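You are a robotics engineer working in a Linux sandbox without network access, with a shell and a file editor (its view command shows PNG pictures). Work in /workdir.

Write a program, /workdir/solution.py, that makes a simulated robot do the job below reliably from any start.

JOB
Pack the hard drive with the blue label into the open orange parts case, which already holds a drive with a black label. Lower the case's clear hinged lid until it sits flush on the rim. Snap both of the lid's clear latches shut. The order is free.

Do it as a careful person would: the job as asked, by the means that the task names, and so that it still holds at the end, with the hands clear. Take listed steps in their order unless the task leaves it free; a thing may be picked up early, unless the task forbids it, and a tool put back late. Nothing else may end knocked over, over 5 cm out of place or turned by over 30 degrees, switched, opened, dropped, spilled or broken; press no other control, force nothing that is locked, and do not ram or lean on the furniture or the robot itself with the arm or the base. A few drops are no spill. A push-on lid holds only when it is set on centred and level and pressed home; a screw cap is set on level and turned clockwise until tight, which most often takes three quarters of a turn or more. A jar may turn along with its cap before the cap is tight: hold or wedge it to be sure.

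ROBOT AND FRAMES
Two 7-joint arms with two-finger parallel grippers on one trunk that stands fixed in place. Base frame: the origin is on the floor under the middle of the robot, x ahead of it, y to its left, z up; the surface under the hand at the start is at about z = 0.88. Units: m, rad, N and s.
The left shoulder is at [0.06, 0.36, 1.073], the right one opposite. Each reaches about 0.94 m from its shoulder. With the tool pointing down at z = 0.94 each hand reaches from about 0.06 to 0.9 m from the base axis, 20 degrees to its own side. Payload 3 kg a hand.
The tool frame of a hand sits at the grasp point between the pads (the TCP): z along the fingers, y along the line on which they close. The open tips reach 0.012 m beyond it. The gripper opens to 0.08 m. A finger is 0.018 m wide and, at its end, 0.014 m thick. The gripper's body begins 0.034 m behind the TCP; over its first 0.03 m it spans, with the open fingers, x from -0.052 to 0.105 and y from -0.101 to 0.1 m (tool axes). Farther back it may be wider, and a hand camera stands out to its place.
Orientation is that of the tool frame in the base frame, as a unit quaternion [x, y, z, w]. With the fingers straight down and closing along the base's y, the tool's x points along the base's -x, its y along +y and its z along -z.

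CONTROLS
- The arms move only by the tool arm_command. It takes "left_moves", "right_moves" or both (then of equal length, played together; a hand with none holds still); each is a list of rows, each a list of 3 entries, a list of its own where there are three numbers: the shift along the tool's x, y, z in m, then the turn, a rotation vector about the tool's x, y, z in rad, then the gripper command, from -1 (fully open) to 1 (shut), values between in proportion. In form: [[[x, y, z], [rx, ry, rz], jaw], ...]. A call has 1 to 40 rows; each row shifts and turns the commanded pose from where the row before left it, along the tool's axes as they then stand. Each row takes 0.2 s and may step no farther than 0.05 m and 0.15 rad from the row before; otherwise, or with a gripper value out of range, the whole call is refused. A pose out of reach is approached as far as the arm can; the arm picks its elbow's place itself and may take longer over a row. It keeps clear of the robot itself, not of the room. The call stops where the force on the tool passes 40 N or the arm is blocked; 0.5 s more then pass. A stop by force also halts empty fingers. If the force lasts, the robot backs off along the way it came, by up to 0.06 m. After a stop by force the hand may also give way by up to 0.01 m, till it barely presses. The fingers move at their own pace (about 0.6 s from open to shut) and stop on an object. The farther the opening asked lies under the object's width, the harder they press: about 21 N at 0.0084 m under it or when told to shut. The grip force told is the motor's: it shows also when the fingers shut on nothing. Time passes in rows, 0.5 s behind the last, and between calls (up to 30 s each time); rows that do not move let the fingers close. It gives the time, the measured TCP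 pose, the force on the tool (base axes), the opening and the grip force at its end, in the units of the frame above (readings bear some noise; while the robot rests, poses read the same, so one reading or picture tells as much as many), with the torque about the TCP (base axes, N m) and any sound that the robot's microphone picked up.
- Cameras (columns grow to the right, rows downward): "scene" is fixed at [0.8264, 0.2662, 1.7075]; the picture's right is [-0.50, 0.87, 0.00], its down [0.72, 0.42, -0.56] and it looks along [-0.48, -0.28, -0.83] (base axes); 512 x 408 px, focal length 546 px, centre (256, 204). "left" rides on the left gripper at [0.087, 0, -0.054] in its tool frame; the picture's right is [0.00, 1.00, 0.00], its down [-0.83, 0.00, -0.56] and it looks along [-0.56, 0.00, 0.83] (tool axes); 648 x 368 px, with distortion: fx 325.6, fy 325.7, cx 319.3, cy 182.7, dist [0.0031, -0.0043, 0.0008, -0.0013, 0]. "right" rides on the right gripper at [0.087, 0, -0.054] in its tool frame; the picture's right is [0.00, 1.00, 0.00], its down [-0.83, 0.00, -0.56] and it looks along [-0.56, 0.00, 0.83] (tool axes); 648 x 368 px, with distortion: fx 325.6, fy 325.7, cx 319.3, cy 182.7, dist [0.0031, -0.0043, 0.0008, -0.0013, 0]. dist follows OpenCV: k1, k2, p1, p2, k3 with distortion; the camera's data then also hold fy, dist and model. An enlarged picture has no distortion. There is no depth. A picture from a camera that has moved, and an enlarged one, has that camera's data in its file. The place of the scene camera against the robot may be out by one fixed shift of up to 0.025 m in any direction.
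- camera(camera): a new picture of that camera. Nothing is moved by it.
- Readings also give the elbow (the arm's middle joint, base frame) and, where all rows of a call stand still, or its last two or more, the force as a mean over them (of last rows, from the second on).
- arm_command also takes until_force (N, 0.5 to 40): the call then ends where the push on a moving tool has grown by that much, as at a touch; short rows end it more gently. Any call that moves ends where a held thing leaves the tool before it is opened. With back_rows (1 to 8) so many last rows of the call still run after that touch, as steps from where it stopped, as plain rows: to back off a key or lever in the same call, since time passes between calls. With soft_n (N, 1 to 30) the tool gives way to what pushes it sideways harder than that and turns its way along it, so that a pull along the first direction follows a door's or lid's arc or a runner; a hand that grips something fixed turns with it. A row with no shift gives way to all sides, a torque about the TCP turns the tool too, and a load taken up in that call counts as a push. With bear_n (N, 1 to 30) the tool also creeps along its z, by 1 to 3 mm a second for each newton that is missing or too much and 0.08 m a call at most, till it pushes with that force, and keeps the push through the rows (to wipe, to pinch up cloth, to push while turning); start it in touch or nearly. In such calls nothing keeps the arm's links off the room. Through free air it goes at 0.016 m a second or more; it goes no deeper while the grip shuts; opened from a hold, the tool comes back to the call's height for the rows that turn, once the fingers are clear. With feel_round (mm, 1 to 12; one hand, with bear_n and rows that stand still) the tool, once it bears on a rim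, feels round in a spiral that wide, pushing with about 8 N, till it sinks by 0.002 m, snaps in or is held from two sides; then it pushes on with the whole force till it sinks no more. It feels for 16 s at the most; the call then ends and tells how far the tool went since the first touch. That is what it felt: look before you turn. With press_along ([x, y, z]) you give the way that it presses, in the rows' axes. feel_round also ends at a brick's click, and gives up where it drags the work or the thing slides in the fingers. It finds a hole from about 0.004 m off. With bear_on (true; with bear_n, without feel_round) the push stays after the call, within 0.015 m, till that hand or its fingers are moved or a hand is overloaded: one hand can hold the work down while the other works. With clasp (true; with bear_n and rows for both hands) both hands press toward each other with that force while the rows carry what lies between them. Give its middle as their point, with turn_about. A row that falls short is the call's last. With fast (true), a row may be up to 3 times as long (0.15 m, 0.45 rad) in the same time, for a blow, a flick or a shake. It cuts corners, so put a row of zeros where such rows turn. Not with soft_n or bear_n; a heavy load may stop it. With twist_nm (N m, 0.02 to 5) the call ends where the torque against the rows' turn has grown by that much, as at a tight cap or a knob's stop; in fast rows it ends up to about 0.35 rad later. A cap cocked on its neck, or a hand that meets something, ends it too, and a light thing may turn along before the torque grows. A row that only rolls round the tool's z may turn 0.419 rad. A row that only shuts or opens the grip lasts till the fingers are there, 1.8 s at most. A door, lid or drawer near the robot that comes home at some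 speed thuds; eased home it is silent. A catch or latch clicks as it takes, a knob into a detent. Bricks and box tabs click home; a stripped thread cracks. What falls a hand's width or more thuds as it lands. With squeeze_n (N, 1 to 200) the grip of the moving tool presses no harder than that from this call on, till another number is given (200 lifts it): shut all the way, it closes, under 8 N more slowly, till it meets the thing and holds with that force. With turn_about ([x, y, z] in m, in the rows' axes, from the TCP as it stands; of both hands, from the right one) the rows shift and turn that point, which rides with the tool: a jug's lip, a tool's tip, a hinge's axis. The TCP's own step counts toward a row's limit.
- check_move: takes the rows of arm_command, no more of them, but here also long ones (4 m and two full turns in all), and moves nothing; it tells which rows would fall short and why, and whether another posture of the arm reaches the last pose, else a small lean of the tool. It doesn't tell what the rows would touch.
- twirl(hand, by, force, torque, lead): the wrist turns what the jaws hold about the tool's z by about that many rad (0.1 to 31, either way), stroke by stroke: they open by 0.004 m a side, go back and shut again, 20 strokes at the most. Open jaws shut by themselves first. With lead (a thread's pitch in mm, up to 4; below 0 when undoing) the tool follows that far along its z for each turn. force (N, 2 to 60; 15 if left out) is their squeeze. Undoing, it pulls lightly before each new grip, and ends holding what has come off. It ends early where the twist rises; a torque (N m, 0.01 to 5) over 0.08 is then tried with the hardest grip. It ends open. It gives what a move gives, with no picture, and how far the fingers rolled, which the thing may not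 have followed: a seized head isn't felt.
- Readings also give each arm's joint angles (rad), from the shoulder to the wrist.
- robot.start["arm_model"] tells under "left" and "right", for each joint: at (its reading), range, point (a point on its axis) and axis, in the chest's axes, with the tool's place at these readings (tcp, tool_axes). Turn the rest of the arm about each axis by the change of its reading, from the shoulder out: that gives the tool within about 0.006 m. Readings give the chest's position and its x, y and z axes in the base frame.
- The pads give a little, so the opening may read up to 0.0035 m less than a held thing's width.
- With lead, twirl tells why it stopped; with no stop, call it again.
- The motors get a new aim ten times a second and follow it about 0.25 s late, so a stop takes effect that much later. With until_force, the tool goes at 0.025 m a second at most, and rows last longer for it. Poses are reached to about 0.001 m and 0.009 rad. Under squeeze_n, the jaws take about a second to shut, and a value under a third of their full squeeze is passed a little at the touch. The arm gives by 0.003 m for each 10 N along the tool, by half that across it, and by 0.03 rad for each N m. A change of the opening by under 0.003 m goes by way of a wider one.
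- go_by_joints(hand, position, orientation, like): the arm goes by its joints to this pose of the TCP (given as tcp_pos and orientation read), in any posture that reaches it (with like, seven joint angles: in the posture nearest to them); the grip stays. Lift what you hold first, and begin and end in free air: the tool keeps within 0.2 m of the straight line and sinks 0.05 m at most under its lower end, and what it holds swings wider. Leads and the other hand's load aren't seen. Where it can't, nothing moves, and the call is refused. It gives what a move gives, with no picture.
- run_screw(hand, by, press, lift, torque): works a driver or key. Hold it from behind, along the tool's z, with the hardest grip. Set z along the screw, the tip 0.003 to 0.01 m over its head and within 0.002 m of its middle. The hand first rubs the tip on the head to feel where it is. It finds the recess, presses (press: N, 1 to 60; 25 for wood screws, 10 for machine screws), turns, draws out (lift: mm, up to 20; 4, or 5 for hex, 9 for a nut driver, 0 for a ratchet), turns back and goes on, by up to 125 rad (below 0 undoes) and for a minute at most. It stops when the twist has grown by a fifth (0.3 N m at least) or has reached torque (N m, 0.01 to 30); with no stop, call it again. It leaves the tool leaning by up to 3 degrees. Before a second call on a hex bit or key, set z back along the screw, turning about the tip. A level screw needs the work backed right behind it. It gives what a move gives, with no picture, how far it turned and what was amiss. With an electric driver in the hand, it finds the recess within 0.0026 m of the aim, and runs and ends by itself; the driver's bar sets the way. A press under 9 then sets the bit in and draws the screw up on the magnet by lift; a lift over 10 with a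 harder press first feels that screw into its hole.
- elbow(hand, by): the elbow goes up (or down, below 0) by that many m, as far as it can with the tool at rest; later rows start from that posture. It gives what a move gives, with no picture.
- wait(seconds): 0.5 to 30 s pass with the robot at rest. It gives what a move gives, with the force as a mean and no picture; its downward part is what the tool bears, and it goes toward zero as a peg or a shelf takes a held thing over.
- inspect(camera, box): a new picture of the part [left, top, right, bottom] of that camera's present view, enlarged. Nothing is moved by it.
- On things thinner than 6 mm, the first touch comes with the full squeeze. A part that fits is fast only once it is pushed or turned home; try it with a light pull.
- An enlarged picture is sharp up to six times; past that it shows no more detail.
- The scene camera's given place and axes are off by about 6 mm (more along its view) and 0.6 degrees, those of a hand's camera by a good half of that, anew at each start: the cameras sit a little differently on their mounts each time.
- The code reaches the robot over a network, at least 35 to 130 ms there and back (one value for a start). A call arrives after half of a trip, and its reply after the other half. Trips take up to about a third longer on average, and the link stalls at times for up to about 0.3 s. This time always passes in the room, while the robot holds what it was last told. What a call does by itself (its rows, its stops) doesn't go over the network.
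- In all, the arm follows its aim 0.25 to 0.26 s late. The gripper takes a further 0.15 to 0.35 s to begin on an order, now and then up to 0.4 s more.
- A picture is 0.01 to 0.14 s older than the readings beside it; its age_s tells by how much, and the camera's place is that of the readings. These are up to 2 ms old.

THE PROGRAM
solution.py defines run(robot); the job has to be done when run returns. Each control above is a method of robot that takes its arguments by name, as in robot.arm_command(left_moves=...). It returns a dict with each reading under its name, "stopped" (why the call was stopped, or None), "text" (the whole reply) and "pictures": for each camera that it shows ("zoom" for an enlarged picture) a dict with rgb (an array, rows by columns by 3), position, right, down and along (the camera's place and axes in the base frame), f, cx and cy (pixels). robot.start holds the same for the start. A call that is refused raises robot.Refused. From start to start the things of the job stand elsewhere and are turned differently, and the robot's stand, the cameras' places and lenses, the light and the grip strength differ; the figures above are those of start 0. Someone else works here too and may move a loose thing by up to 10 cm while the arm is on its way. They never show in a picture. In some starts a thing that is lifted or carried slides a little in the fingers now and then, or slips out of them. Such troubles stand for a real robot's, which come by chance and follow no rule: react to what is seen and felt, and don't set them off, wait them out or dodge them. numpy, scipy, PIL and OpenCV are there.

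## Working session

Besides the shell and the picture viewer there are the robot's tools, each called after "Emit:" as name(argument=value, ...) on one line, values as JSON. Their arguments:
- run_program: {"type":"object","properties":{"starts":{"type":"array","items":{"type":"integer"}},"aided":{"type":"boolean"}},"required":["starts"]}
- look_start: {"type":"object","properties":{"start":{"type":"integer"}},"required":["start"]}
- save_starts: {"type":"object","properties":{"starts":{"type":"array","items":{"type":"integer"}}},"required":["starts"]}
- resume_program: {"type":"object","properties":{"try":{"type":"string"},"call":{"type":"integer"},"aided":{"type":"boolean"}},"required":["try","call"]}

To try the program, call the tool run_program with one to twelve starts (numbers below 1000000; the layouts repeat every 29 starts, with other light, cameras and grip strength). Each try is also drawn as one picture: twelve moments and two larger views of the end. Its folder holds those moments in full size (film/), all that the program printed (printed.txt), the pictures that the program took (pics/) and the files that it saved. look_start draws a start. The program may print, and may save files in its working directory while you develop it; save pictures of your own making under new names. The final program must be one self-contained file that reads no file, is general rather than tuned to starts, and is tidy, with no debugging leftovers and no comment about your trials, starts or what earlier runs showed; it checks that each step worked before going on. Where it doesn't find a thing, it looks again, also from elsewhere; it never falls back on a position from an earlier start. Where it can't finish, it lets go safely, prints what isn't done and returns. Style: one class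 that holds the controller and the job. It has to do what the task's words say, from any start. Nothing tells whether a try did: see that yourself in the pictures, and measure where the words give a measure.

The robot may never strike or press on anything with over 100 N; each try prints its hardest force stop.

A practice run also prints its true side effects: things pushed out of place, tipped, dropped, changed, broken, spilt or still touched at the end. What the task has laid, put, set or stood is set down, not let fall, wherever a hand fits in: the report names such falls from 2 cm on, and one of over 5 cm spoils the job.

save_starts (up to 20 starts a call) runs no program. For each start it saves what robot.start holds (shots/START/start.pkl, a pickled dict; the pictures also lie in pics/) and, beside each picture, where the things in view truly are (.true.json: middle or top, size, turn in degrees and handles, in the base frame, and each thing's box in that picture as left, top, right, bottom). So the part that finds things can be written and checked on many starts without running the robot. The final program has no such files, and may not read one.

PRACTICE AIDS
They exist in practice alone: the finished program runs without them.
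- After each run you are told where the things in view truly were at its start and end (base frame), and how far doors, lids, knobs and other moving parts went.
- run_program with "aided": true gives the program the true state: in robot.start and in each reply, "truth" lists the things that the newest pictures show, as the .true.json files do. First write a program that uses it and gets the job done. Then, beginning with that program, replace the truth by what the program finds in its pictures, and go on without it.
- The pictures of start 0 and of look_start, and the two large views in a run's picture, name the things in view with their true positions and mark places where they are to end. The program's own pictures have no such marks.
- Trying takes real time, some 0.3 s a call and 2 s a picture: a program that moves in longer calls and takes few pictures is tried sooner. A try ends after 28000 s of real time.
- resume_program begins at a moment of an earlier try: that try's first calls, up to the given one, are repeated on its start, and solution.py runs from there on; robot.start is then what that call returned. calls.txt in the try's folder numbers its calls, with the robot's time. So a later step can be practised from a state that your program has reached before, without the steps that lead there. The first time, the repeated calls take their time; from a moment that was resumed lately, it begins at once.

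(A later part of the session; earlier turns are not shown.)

Emit:
run_program(starts=[35,36,41,30,33,34,40,39])

```text
start 35: the program ran to its end; ended at 116 s after 96 calls; force stops 0; side effects: hard drive was dropped, not set down; hard drive was let fall 17 cm into its place; picture: runs/022_start35/film.png
truly, at the start (base frame, m): hard drive middle [0.43, -0.231, 0.885], turned 167.0 degrees; orange parts case top [0.477, 0.039, 0.883], turned -173.0 degrees; parts case lid middle [0.484, -0.022, 0.988], turned to 92.0 degrees (shut 0.0, open 92.0); left case latch middle [0.544, -0.017, 1.064], turned to 80.0 degrees (shut 0.0, open 80.0); right case latch middle [0.423, -0.031, 1.064], turned to 80.0 degrees (shut 0.0, open 80.0); disk eraser switch middle [0.757, 0.206, 0.974], turned to -22.0 degrees (shut -22.0, open 22.0); erase button middle [0.761, 0.076, 0.977], slid to -0.0 (shut 0.0, open 0.003); board fragment middle [0.65, 0.25, 0.884], turned -90.0 degrees; lithium cell middle [0.635, -0.18, 0.889], turned -90.0 degrees; lithium cell middle [0.669, -0.18, 0.889], turned -90.0 degrees; monitor socket middle [0.72, 0.285, 0.886], turned -23.0 degrees; lithium cell middle [0.703, -0.18, 0.889], turned -90.0 degrees; hard drive middle [0.513, 0.043, 0.889], turned -173.0 degrees; router board middle [0.66, -0.31, 0.887], turned -90.0 degrees; parts case middle [0.477, 0.041, 0.903], turned -173.0 degrees; disk eraser drawer middle [0.811, 0.14, 0.909], slid to 0.0 (shut 0.0, open 0.125)
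truly, at the end (base frame, m): hard drive middle [0.451, 0.035, 0.899], turned 97.0 degrees; orange parts case top [0.477, 0.039, 0.883], turned -173.0 degrees; parts case lid middle [0.484, -0.02, 0.988], turned to 89.5 degrees (shut 0.0, open 92.0); left case latch middle [0.543, -0.011, 1.064], turned to 80.0 degrees (shut 0.0, open 80.0); right case latch middle [0.422, -0.025, 1.064], turned to 80.0 degrees (shut 0.0, open 80.0)
truly, parts that move: parts case lid turns from 0 (shut) to 92 (open) degrees: 92 at the start, 89.5 to 92 on the way, 89.5 at the end; left case latch turns from 0 (shut) to 80 (open) degrees: 80 at the start, 80 to 80 on the way, 80 at the end; right case latch turns from 0 (shut) to 80 (open) degrees: 80 at the start, 80 to 80 on the way, 80 at the end; disk eraser switch turns from -22 (shut) to 22 (open) degrees: -22 at the start, -22 to -22 on the way, -22 at the end; erase button slides from 0 (shut) to 3 (open) mm: -0 at the start, -0 to -0 on the way, -0 at the end; disk eraser drawer slides from 0 (shut) to 125 (open) mm: 0 at the start, 0 to 0 on the way, 0 at the end; test button slides from 0 (shut) to 3 (open) mm: -0 at the start, -0 to -0 on the way, -0 at the end; cell tester spring contact slides from 0 (shut) to 11 (open) mm: -0 at the start, -0 to -0 on the way, -0 at the end
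Not done: pack the drive, lower the lid, snap the latches (the drive with the blue label was not found).

start 36: the program ran to its end; ended at 57 s after 50 calls; force stops 0; side effects: hard drive was dropped, not set down; hard drive was let fall 19 cm into its place; picture: runs/022_start36/film.png
truly, at the start (base frame, m): hard drive middle [0.366, -0.214, 0.885], turned 177.0 degrees; parts case lid middle [0.349, 0.129, 0.988], turned to 92.0 degrees (shut 0.0, open 92.0); left case latch middle [0.386, 0.083, 1.064], turned to 80.0 degrees (shut 0.0, open 80.0); right case latch middle [0.308, 0.176, 1.064], turned to 80.0 degrees (shut 0.0, open 80.0); erase button middle [0.711, 0.076, 0.977], slid to -0.0 (shut 0.0, open 0.003); plastic offcut middle [0.527, 0.601, 0.922], turned -145.0 degrees; precision screwdriver middle [0.43, 0.521, 0.891], turned -93.0 degrees; precision screwdriver middle [0.431, 0.547, 0.891], turned -93.0 degrees; board fragment middle [0.568, 0.557, 0.896], turned 131.0 degrees; flex offcut middle [0.589, 0.03, 0.888], turned 44.0 degrees; screwdriver tray middle [0.432, 0.559, 0.9], turned -93.0 degrees; precision screwdriver middle [0.433, 0.573, 0.891], turned -93.0 degrees; choke coil middle [0.6, 0.551, 0.886], turned -180.0 degrees; plastic gear middle [0.617, 0.555, 0.892], turned -91.0 degrees; tuner can middle [0.585, 0.584, 0.888], turned -86.0 degrees; capacitor middle [0.593, 0.563, 0.885], turned 83.0 degrees
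truly, at the end (base frame, m): hard drive middle [0.449, 0.014, 0.885], turned -149.0 degrees; parts case lid middle [0.349, 0.129, 0.988], turned to 92.0 degrees (shut 0.0, open 92.0); left case latch middle [0.386, 0.083, 1.064], turned to 80.0 degrees (shut 0.0, open 80.0); right case latch middle [0.308, 0.176, 1.064], turned to 80.0 degrees (shut 0.0, open 80.0); antenna lead middle [0.363, 0.658, 0.868]; screwdriver tray middle [0.432, 0.559, 0.9], turned -93.0 degrees; hard drive middle [0.419, 0.141, 0.889], turned 130.0 degrees; precision screwdriver middle [0.431, 0.547, 0.891], turned -93.0 degrees; precision screwdriver middle [0.43, 0.521, 0.891], turned -93.0 degrees; precision screwdriver middle [0.433, 0.573, 0.891], turned -93.0 degrees; parts case middle [0.398, 0.17, 0.903], turned 130.0 degrees; flex offcut middle [0.589, 0.03, 0.888], turned 44.0 degrees; erase button middle [0.711, 0.076, 0.977], slid to -0.0 (shut 0.0, open 0.003); plastic offcut middle [0.527, 0.601, 0.922], turned -145.0 degrees; steel bracket middle [0.645, 0.039, 0.884], turned 111.0 degrees; lithium cell middle [0.585, -0.18, 0.889], turned -90.0 degrees
truly, parts that move: parts case lid turns from 0 (shut) to 92 (open) degrees: 92 at the start, 92 to 92 on the way, 92 at the end; left case latch turns from 0 (shut) to 80 (open) degrees: 80 at the start, 80 to 80 on the way, 80 at the end; right case latch turns from 0 (shut) to 80 (open) degrees: 80 at the start, 80 to 80 on the way, 80 at the end; erase button slides from 0 (shut) to 3 (open) mm: -0 at the start, -0 to -0 on the way, -0 at the end; laptop lid turns from 0 (shut) to 120 (open) degrees: -0 at the start, -0 to -0 on the way, -0 at the end; test button slides from 0 (shut) to 3 (open) mm: -0 at the start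, -0 to -0 on the way, -0 at the end; disk eraser switch turns from -22 (shut) to 22 (open) degrees: -22 at the start, -22 to -22 on the way, -22 at the end
Not done: pack the drive, lower the lid, snap the latches (the drive lies where it can't be gripped).

start 41: the program ran to its end; ended at 117 s after 94 calls; force stops 0; side effects: hard drive was dropped, not set down; hard drive was let fall 19 cm into its place; picture: runs/022_start41/film.png
truly, at the start (base frame, m): hard drive middle [0.457, -0.174, 0.885], turned 50.0 degrees; orange parts case top [0.476, 0.172, 0.883], turned 126.0 degrees; parts case lid middle [0.426, 0.136, 0.988], turned to 92.0 degrees (shut 0.0, open 92.0); left case latch middle [0.46, 0.087, 1.064], turned to 80.0 degrees (shut 0.0, open 80.0); right case latch middle [0.389, 0.186, 1.064], turned to 80.0 degrees (shut 0.0, open 80.0); precision screwdriver middle [0.48, 0.521, 0.891], turned -93.0 degrees; plastic offcut middle [0.577, 0.601, 0.922], turned -145.0 degrees; precision screwdriver middle [0.481, 0.547, 0.891], turned -93.0 degrees; board fragment middle [0.618, 0.557, 0.896], turned 131.0 degrees; disk eraser switch middle [0.757, 0.206, 0.974], turned to -22.0 degrees (shut -22.0, open 22.0); screwdriver tray middle [0.482, 0.559, 0.9], turned -93.0 degrees; precision screwdriver middle [0.483, 0.573, 0.891], turned -93.0 degrees; board fragment middle [0.65, 0.25, 0.884], turned -90.0 degrees; choke coil middle [0.65, 0.551, 0.886], turned -180.0 degrees; choke coil middle [0.686, 0.517, 0.883], turned 98.0 degrees; plastic gear middle [0.667, 0.555, 0.892], turned -91.0 degrees
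truly, at the end (base frame, m): parts case lid middle [0.473, 0.169, 0.932], turned to -0.0 degrees (shut 0.0, open 92.0); left case latch middle [0.558, 0.155, 0.917], turned to -0.0 degrees (shut 0.0, open 80.0); right case latch middle [0.49, 0.256, 0.917], turned to -0.0 degrees (shut 0.0, open 80.0); parts case middle [0.475, 0.171, 0.903], turned 124.0 degrees; board fragment middle [0.65, 0.25, 0.884], turned -90.0 degrees; disk eraser switch middle [0.757, 0.206, 0.974], turned to -22.0 degrees (shut -22.0, open 22.0); flex offcut middle [0.639, 0.03, 0.888], turned 44.0 degrees; erase button middle [0.761, 0.076, 0.977], slid to -0.0 (shut 0.0, open 0.003); monitor socket middle [0.72, 0.285, 0.886], turned -23.0 degrees; steel bracket middle [0.695, 0.039, 0.884], turned 111.0 degrees; disk eraser drawer middle [0.811, 0.14, 0.909], slid to 0.0 (shut 0.0, open 0.125)
truly, parts that move: parts case lid turns from 0 (shut) to 92 (open) degrees: 92 at the start, -0 to 92 on the way, -0 at the end; left case latch turns from 0 (shut) to 80 (open) degrees: 80 at the start, -0 to 80 on the way, -0 at the end; right case latch turns from 0 (shut) to 80 (open) degrees: 80 at the start, -0 to 80 on the way, -0 at the end; disk eraser switch turns from -22 (shut) to 22 (open) degrees: -22 at the start, -22 to -22 on the way, -22 at the end; laptop lid turns from 0 (shut) to 120 (open) degrees: -0 at the start, -0 to -0 on the way, -0 at the end; erase button slides from 0 (shut) to 3 (open) mm: -0 at the start, -0 to -0 on the way, -0 at the end; disk eraser drawer slides from 0 (shut) to 125 (open) mm: 0 at the start, 0 to 0 on the way, 0 at the end; cell tester spring contact slides from 0 (shut) to 11 (open) mm: -0 at the start, -0 to -0 on the way, -0 at the end
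The drive is packed, the lid is flush and both latches are shut.

start 30: the program ran to its end; ended at 171 s after 132 calls; force stops 0; side effects: none; picture: runs/022_start30/film.png
truly, at the start (base frame, m): hard drive middle [0.486, -0.337, 0.885], turned -179.0 degrees; orange parts case top [0.499, 0.173, 0.883], turned -55.0 degrees; parts case lid middle [0.55, 0.208, 0.988], turned to 92.0 degrees (shut 0.0, open 92.0); left case latch middle [0.516, 0.258, 1.064], turned to 80.0 degrees (shut 0.0, open 80.0); right case latch middle [0.586, 0.158, 1.064], turned to 80.0 degrees (shut 0.0, open 80.0); flex offcut middle [0.689, -0.02, 0.888], turned 44.0 degrees; erase button middle [0.811, 0.026, 0.977], slid to -0.0 (shut 0.0, open 0.003); lithium cell middle [0.685, -0.23, 0.889], turned -90.0 degrees; screwdriver tray middle [0.532, 0.509, 0.9], turned -93.0 degrees; precision screwdriver middle [0.53, 0.471, 0.891], turned -93.0 degrees; steel bracket middle [0.745, -0.011, 0.884], turned 111.0 degrees; lithium cell middle [0.719, -0.23, 0.889], turned -90.0 degrees; precision screwdriver middle [0.531, 0.497, 0.891], turned -93.0 degrees; test button middle [0.801, -0.166, 0.909], slid to -0.0 (shut 0.0, open 0.003); precision screwdriver middle [0.533, 0.523, 0.891], turned -93.0 degrees; lithium cell middle [0.753, -0.23, 0.889], turned -90.0 degrees
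truly, at the end (base frame, m): parts case lid middle [0.5, 0.174, 0.932], turned to -0.0 degrees (shut 0.0, open 92.0); left case latch middle [0.414, 0.185, 0.917], turned to 0.0 degrees (shut 0.0, open 80.0); right case latch middle [0.486, 0.087, 0.917], turned to -0.0 degrees (shut 0.0, open 80.0); parts case middle [0.498, 0.172, 0.903], turned -54.0 degrees; board fragment middle [0.7, 0.2, 0.884], turned -90.0 degrees; disk eraser switch middle [0.807, 0.156, 0.974], turned to -22.0 degrees (shut -22.0, open 22.0); monitor socket middle [0.77, 0.235, 0.886], turned -23.0 degrees; flex offcut middle [0.689, -0.02, 0.888], turned 44.0 degrees; precision screwdriver middle [0.531, 0.497, 0.891], turned -93.0 degrees; screwdriver tray middle [0.532, 0.509, 0.9], turned -93.0 degrees; steel bracket middle [0.745, -0.011, 0.884], turned 111.0 degrees; precision screwdriver middle [0.533, 0.523, 0.891], turned -93.0 degrees
truly, parts that move: parts case lid turns from 0 (shut) to 92 (open) degrees: 92 at the start, -0 to 92 on the way, -0 at the end; left case latch turns from 0 (shut) to 80 (open) degrees: 80 at the start, 0 to 80 on the way, 0 at the end; right case latch turns from 0 (shut) to 80 (open) degrees: 80 at the start, -0 to 80 on the way, -0 at the end; erase button slides from 0 (shut) to 3 (open) mm: -0 at the start, -0 to -0 on the way, -0 at the end; test button slides from 0 (shut) to 3 (open) mm: -0 at the start, -0 to -0 on the way, -0 at the end; laptop lid turns from 0 (shut) to 120 (open) degrees: -0 at the start, -0 to -0 on the way, -0 at the end; disk eraser switch turns from -22 (shut) to 22 (open) degrees: -22 at the start, -22 to -22 on the way, -22 at the end; preheater dial turns from 0 (shut) to 120 (open) degrees: 0 at the start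, 0 to 0 on the way, 0 at the end
The drive is packed, the lid is flush and both latches are shut.

start 33: the program ran to its end; ended at 208 s after 159 calls; force stops 0; side effects: none; picture: runs/022_start33/film.png
truly, at the start (base frame, m): hard drive middle [0.565, -0.225, 0.885], turned 96.0 degrees; orange parts case top [0.51, 0.069, 0.883], turned 74.0 degrees; parts case lid middle [0.451, 0.085, 0.988], turned to 92.0 degrees (shut 0.0, open 92.0); left case latch middle [0.433, 0.028, 1.064], turned to 80.0 degrees (shut 0.0, open 80.0); right case latch middle [0.466, 0.145, 1.064], turned to 80.0 degrees (shut 0.0, open 80.0); parts case middle [0.512, 0.068, 0.903], turned 74.0 degrees; lithium cell middle [0.685, -0.23, 0.889], turned -90.0 degrees; hard drive middle [0.5, 0.034, 0.889], turned 74.0 degrees; lithium cell middle [0.719, -0.23, 0.889], turned -90.0 degrees; flex offcut middle [0.689, -0.02, 0.888], turned 44.0 degrees; board fragment middle [0.7, 0.2, 0.884], turned -90.0 degrees; disk eraser switch middle [0.807, 0.156, 0.974], turned to -22.0 degrees (shut -22.0, open 22.0); lithium cell middle [0.753, -0.23, 0.889], turned -90.0 degrees; erase button middle [0.811, 0.026, 0.977], slid to -0.0 (shut 0.0, open 0.003); test button middle [0.801, -0.166, 0.909], slid to -0.0 (shut 0.0, open 0.003)
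truly, at the end (base frame, m): parts case lid middle [0.507, 0.07, 0.932], turned to -0.0 degrees (shut 0.0, open 92.0); left case latch middle [0.552, -0.004, 0.917], turned to -0.0 degrees (shut 0.0, open 80.0); right case latch middle [0.584, 0.113, 0.917], turned to -0.0 degrees (shut 0.0, open 80.0); parts case middle [0.51, 0.069, 0.903], turned 75.0 degrees; flex offcut middle [0.689, -0.02, 0.888], turned 44.0 degrees; steel bracket middle [0.745, -0.011, 0.884], turned 111.0 degrees; disk eraser drawer middle [0.861, 0.09, 0.909], slid to 0.0 (shut 0.0, open 0.125)
truly, parts that move: parts case lid turns from 0 (shut) to 92 (open) degrees: 92 at the start, -0 to 92 on the way, -0 at the end; left case latch turns from 0 (shut) to 80 (open) degrees: 80 at the start, -0 to 80 on the way, -0 at the end; right case latch turns from 0 (shut) to 80 (open) degrees: 80 at the start, -0 to 80 on the way, -0 at the end; disk eraser switch turns from -22 (shut) to 22 (open) degrees: -22 at the start, -22 to -22 on the way, -22 at the end; erase button slides from 0 (shut) to 3 (open) mm: -0 at the start, -0 to -0 on the way, -0 at the end; test button slides from 0 (shut) to 3 (open) mm: -0 at the start, -0 to -0 on the way, -0 at the end; laptop lid turns from 0 (shut) to 120 (open) degrees: -0 at the start, -0 to -0 on the way, -0 at the end; preheater dial turns from 0 (shut) to 120 (open) degrees: 0 at the start, 0 to 0 on the way, 0 at the end
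The drive is packed, the lid is flush and both latches are shut.

start 34: the program ran to its end; ended at 181 s after 139 calls; force stops 3, the hardest at 47 N; side effects: orange case was pushed out of place; orange case lid is still touched; picture: runs/022_start34/film.png
truly, at the start (base frame, m): hard drive middle [0.455, -0.247, 0.885], turned 61.0 degrees; orange parts case top [0.494, 0.162, 0.883], turned 66.0 degrees; parts case lid middle [0.438, 0.187, 0.988], turned to 92.0 degrees (shut 0.0, open 92.0); left case latch middle [0.412, 0.133, 1.064], turned to 80.0 degrees (shut 0.0, open 80.0); right case latch middle [0.462, 0.244, 1.064], turned to 80.0 degrees (shut 0.0, open 80.0); lithium cell middle [0.685, -0.13, 0.889], turned -90.0 degrees; parts case middle [0.496, 0.161, 0.903], turned 66.0 degrees; lithium cell middle [0.719, -0.13, 0.889], turned -90.0 degrees; hard drive middle [0.479, 0.129, 0.889], turned 66.0 degrees; lithium cell middle [0.753, -0.13, 0.889], turned -90.0 degrees; flex offcut middle [0.689, 0.08, 0.888], turned 44.0 degrees; test button middle [0.801, -0.066, 0.909], slid to -0.0 (shut 0.0, open 0.003); erase button middle [0.811, 0.126, 0.977], slid to -0.0 (shut 0.0, open 0.003); router board middle [0.71, -0.26, 0.887], turned -90.0 degrees; steel bracket middle [0.745, 0.089, 0.884], turned 111.0 degrees; precision screwdriver middle [0.53, 0.571, 0.891], turned -93.0 degrees
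truly, at the end (base frame, m): parts case lid middle [0.388, 0.331, 1.323], turned to 92.0 degrees (shut 0.0, open 92.0); parts case middle [0.416, 0.282, 1.234], turned 51.0 degrees
truly, parts that move: parts case lid turns from 0 (shut) to 92 (open) degrees: 92 at the start, 90.3 to 92 on the way, 92 at the end; left case latch turns from 0 (shut) to 80 (open) degrees: 80 at the start, 71.9 to 80 on the way, 71.9 at the end; right case latch turns from 0 (shut) to 80 (open) degrees: 80 at the start, 79.7 to 80 on the way, 79.7 at the end; test button slides from 0 (shut) to 3 (open) mm: -0 at the start, -0 to -0 on the way, -0 at the end; erase button slides from 0 (shut) to 3 (open) mm: -0 at the start, -0 to -0 on the way, -0 at the end; laptop lid turns from 0 (shut) to 120 (open) degrees: -0 at the start, -0 to -0 on the way, -0 at the end; disk eraser switch turns from -22 (shut) to 22 (open) degrees: -22 at the start, -22 to -22 on the way, -22 at the end; preheater dial turns from 0 (shut) to 120 (open) degrees: 0 at the start, 0 to 0 on the way, 0 at the end
Not done: pack the drive, lower the lid, snap the latches (the drive with the blue label was not found).

start 40: the program ran to its end; ended at 180 s after 220 calls; force stops 0; side effects: hard drive was let fall 4 cm into its place; picture: runs/022_start40/film.png
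truly, at the start (base frame, m): hard drive middle [0.556, -0.213, 0.885], turned 3.0 degrees; orange parts case top [0.541, 0.109, 0.883], turned 2.0 degrees; parts case lid middle [0.539, 0.17, 0.988], turned to 92.0 degrees (shut 0.0, open 92.0); left case latch middle [0.479, 0.17, 1.064], turned to 80.0 degrees (shut 0.0, open 80.0); right case latch middle [0.601, 0.173, 1.064], turned to 80.0 degrees (shut 0.0, open 80.0); precision screwdriver middle [0.48, 0.471, 0.891], turned -93.0 degrees; precision screwdriver middle [0.481, 0.497, 0.891], turned -93.0 degrees; screwdriver tray middle [0.482, 0.509, 0.9], turned -93.0 degrees; plastic offcut middle [0.577, 0.551, 0.922], turned -145.0 degrees; precision screwdriver middle [0.483, 0.523, 0.891], turned -93.0 degrees; board fragment middle [0.617, 0.507, 0.896], turned 131.0 degrees; choke coil middle [0.65, 0.501, 0.886], turned -180.0 degrees; capacitor middle [0.643, 0.513, 0.885], turned 83.0 degrees; erase button middle [0.761, 0.026, 0.977], slid to -0.0 (shut 0.0, open 0.003); tuner can middle [0.635, 0.534, 0.888], turned -86.0 degrees; plastic gear middle [0.667, 0.505, 0.892], turned -91.0 degrees
truly, at the end (base frame, m): hard drive middle [0.522, 0.109, 0.898], turned -88.0 degrees; orange parts case top [0.541, 0.109, 0.883], turned 2.0 degrees; parts case lid middle [0.539, 0.171, 0.988], turned to 92.0 degrees (shut 0.0, open 92.0); left case latch middle [0.479, 0.17, 1.064], turned to 80.0 degrees (shut 0.0, open 80.0); right case latch middle [0.601, 0.174, 1.064], turned to 80.0 degrees (shut 0.0, open 80.0); parts case middle [0.541, 0.107, 0.903], turned 2.0 degrees; hard drive middle [0.505, 0.108, 0.889], turned 2.0 degrees; antenna lead middle [0.393, 0.614, 0.87]; antenna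 lead middle [0.413, 0.608, 0.868]; erase button middle [0.761, 0.026, 0.977], slid to -0.0 (shut 0.0, open 0.003); disk eraser switch middle [0.757, 0.156, 0.974], turned to -22.0 degrees (shut -22.0, open 22.0); flex offcut middle [0.639, -0.02, 0.888], turned 44.0 degrees; board fragment middle [0.65, 0.2, 0.884], turned -90.0 degrees; screwdriver tray middle [0.482, 0.509, 0.9], turned -93.0 degrees; laptop lid middle [0.382, 0.793, 0.912], turned to -0.0 degrees (shut 0.0, open 120.0); steel bracket middle [0.695, -0.011, 0.884], turned 111.0 degrees
truly, parts that move: parts case lid turns from 0 (shut) to 92 (open) degrees: 92 at the start, 92 to 92 on the way, 92 at the end; left case latch turns from 0 (shut) to 80 (open) degrees: 80 at the start, 80 to 80 on the way, 80 at the end; right case latch turns from 0 (shut) to 80 (open) degrees: 80 at the start, 80 to 80 on the way, 80 at the end; erase button slides from 0 (shut) to 3 (open) mm: -0 at the start, -0 to -0 on the way, -0 at the end; laptop lid turns from 0 (shut) to 120 (open) degrees: -0 at the start, -0 to -0 on the way, -0 at the end; disk eraser switch turns from -22 (shut) to 22 (open) degrees: -22 at the start, -22 to -22 on the way, -22 at the end; test button slides from 0 (shut) to 3 (open) mm: -0 at the start, -0 to -0 on the way, -0 at the end; cell tester spring contact slides from 0 (shut) to 11 (open) mm: -0 at the start, -0 to -0 on the way, -0 at the end
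Not done: pack the drive, lower the lid, snap the latches (the drive would not go into the case).

start 39: the program ran to its end; ended at 187 s after 141 calls; force stops 0; side effects: none; picture: runs/022_start39/film.png
truly, at the start (base frame, m): hard drive middle [0.55, -0.361, 0.885], turned -172.0 degrees; orange parts case top [0.471, 0.068, 0.883], turned -79.0 degrees; parts case lid middle [0.531, 0.08, 0.988], turned to 92.0 degrees (shut 0.0, open 92.0); left case latch middle [0.521, 0.139, 1.064], turned to 80.0 degrees (shut 0.0, open 80.0); right case latch middle [0.545, 0.019, 1.064], turned to 80.0 degrees (shut 0.0, open 80.0); lithium cell middle [0.685, -0.23, 0.889], turned -90.0 degrees; flex offcut middle [0.689, -0.02, 0.888], turned 44.0 degrees; parts case middle [0.469, 0.067, 0.903], turned -79.0 degrees; lithium cell middle [0.719, -0.23, 0.889], turned -90.0 degrees; erase button middle [0.811, 0.026, 0.977], slid to -0.0 (shut 0.0, open 0.003); lithium cell middle [0.753, -0.23, 0.889], turned -90.0 degrees; test button middle [0.801, -0.166, 0.909], slid to -0.0 (shut 0.0, open 0.003); hard drive middle [0.464, 0.103, 0.889], turned -79.0 degrees; steel bracket middle [0.745, -0.011, 0.884], turned 111.0 degrees; router board middle [0.71, -0.36, 0.887], turned -90.0 degrees; cell tester spring contact middle [0.88, -0.087, 0.944], slid to -0.0 (shut 0.0, open 0.011)
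truly, at the end (base frame, m): orange parts case top [0.474, 0.068, 0.883], turned -79.0 degrees; parts case lid middle [0.474, 0.068, 0.932], turned to -0.0 degrees (shut 0.0, open 92.0); left case latch middle [0.402, 0.115, 0.917], turned to -0.0 degrees (shut 0.0, open 80.0); right case latch middle [0.424, -0.005, 0.917], turned to 0.0 degrees (shut 0.0, open 80.0); parts case middle [0.472, 0.067, 0.903], turned -79.0 degrees; hard drive middle [0.467, 0.103, 0.889], turned -79.0 degrees; antenna lead middle [0.443, 0.614, 0.87]; antenna lead middle [0.463, 0.608, 0.868]; flex offcut middle [0.689, -0.02, 0.888], turned 44.0 degrees; laptop lid middle [0.432, 0.793, 0.912], turned to -0.0 degrees (shut 0.0, open 120.0); screwdriver tray middle [0.532, 0.509, 0.9], turned -93.0 degrees; erase button middle [0.811, 0.026, 0.977], slid to -0.0 (shut 0.0, open 0.003); laptop middle [0.434, 0.793, 0.894], turned -86.0 degrees; board fragment middle [0.7, 0.2, 0.884], turned -90.0 degrees; steel bracket middle [0.745, -0.011, 0.884], turned 111.0 degrees; disk eraser switch middle [0.807, 0.156, 0.974], turned to -22.0 degrees (shut -22.0, open 22.0)
truly, parts that move: parts case lid turns from 0 (shut) to 92 (open) degrees: 92 at the start, -0 to 92 on the way, -0 at the end; left case latch turns from 0 (shut) to 80 (open) degrees: 80 at the start, -0 to 80 on the way, -0 at the end; right case latch turns from 0 (shut) to 80 (open) degrees: 80 at the start, 0 to 80 on the way, 0 at the end; erase button slides from 0 (shut) to 3 (open) mm: -0 at the start, -0 to -0 on the way, -0 at the end; test button slides from 0 (shut) to 3 (open) mm: -0 at the start, -0 to -0 on the way, -0 at the end; cell tester spring contact slides from 0 (shut) to 11 (open) mm: -0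 at the start, -0 to -0 on the way, -0 at the end; laptop lid turns from 0 (shut) to 120 (open) degrees: -0 at the start, -0 to -0 on the way, -0 at the end; disk eraser switch turns from -22 (shut) to 22 (open) degrees: -22 at the start, -22 to -22 on the way, -22 at the end
The drive is packed, the lid is flush and both latches are shut.
```

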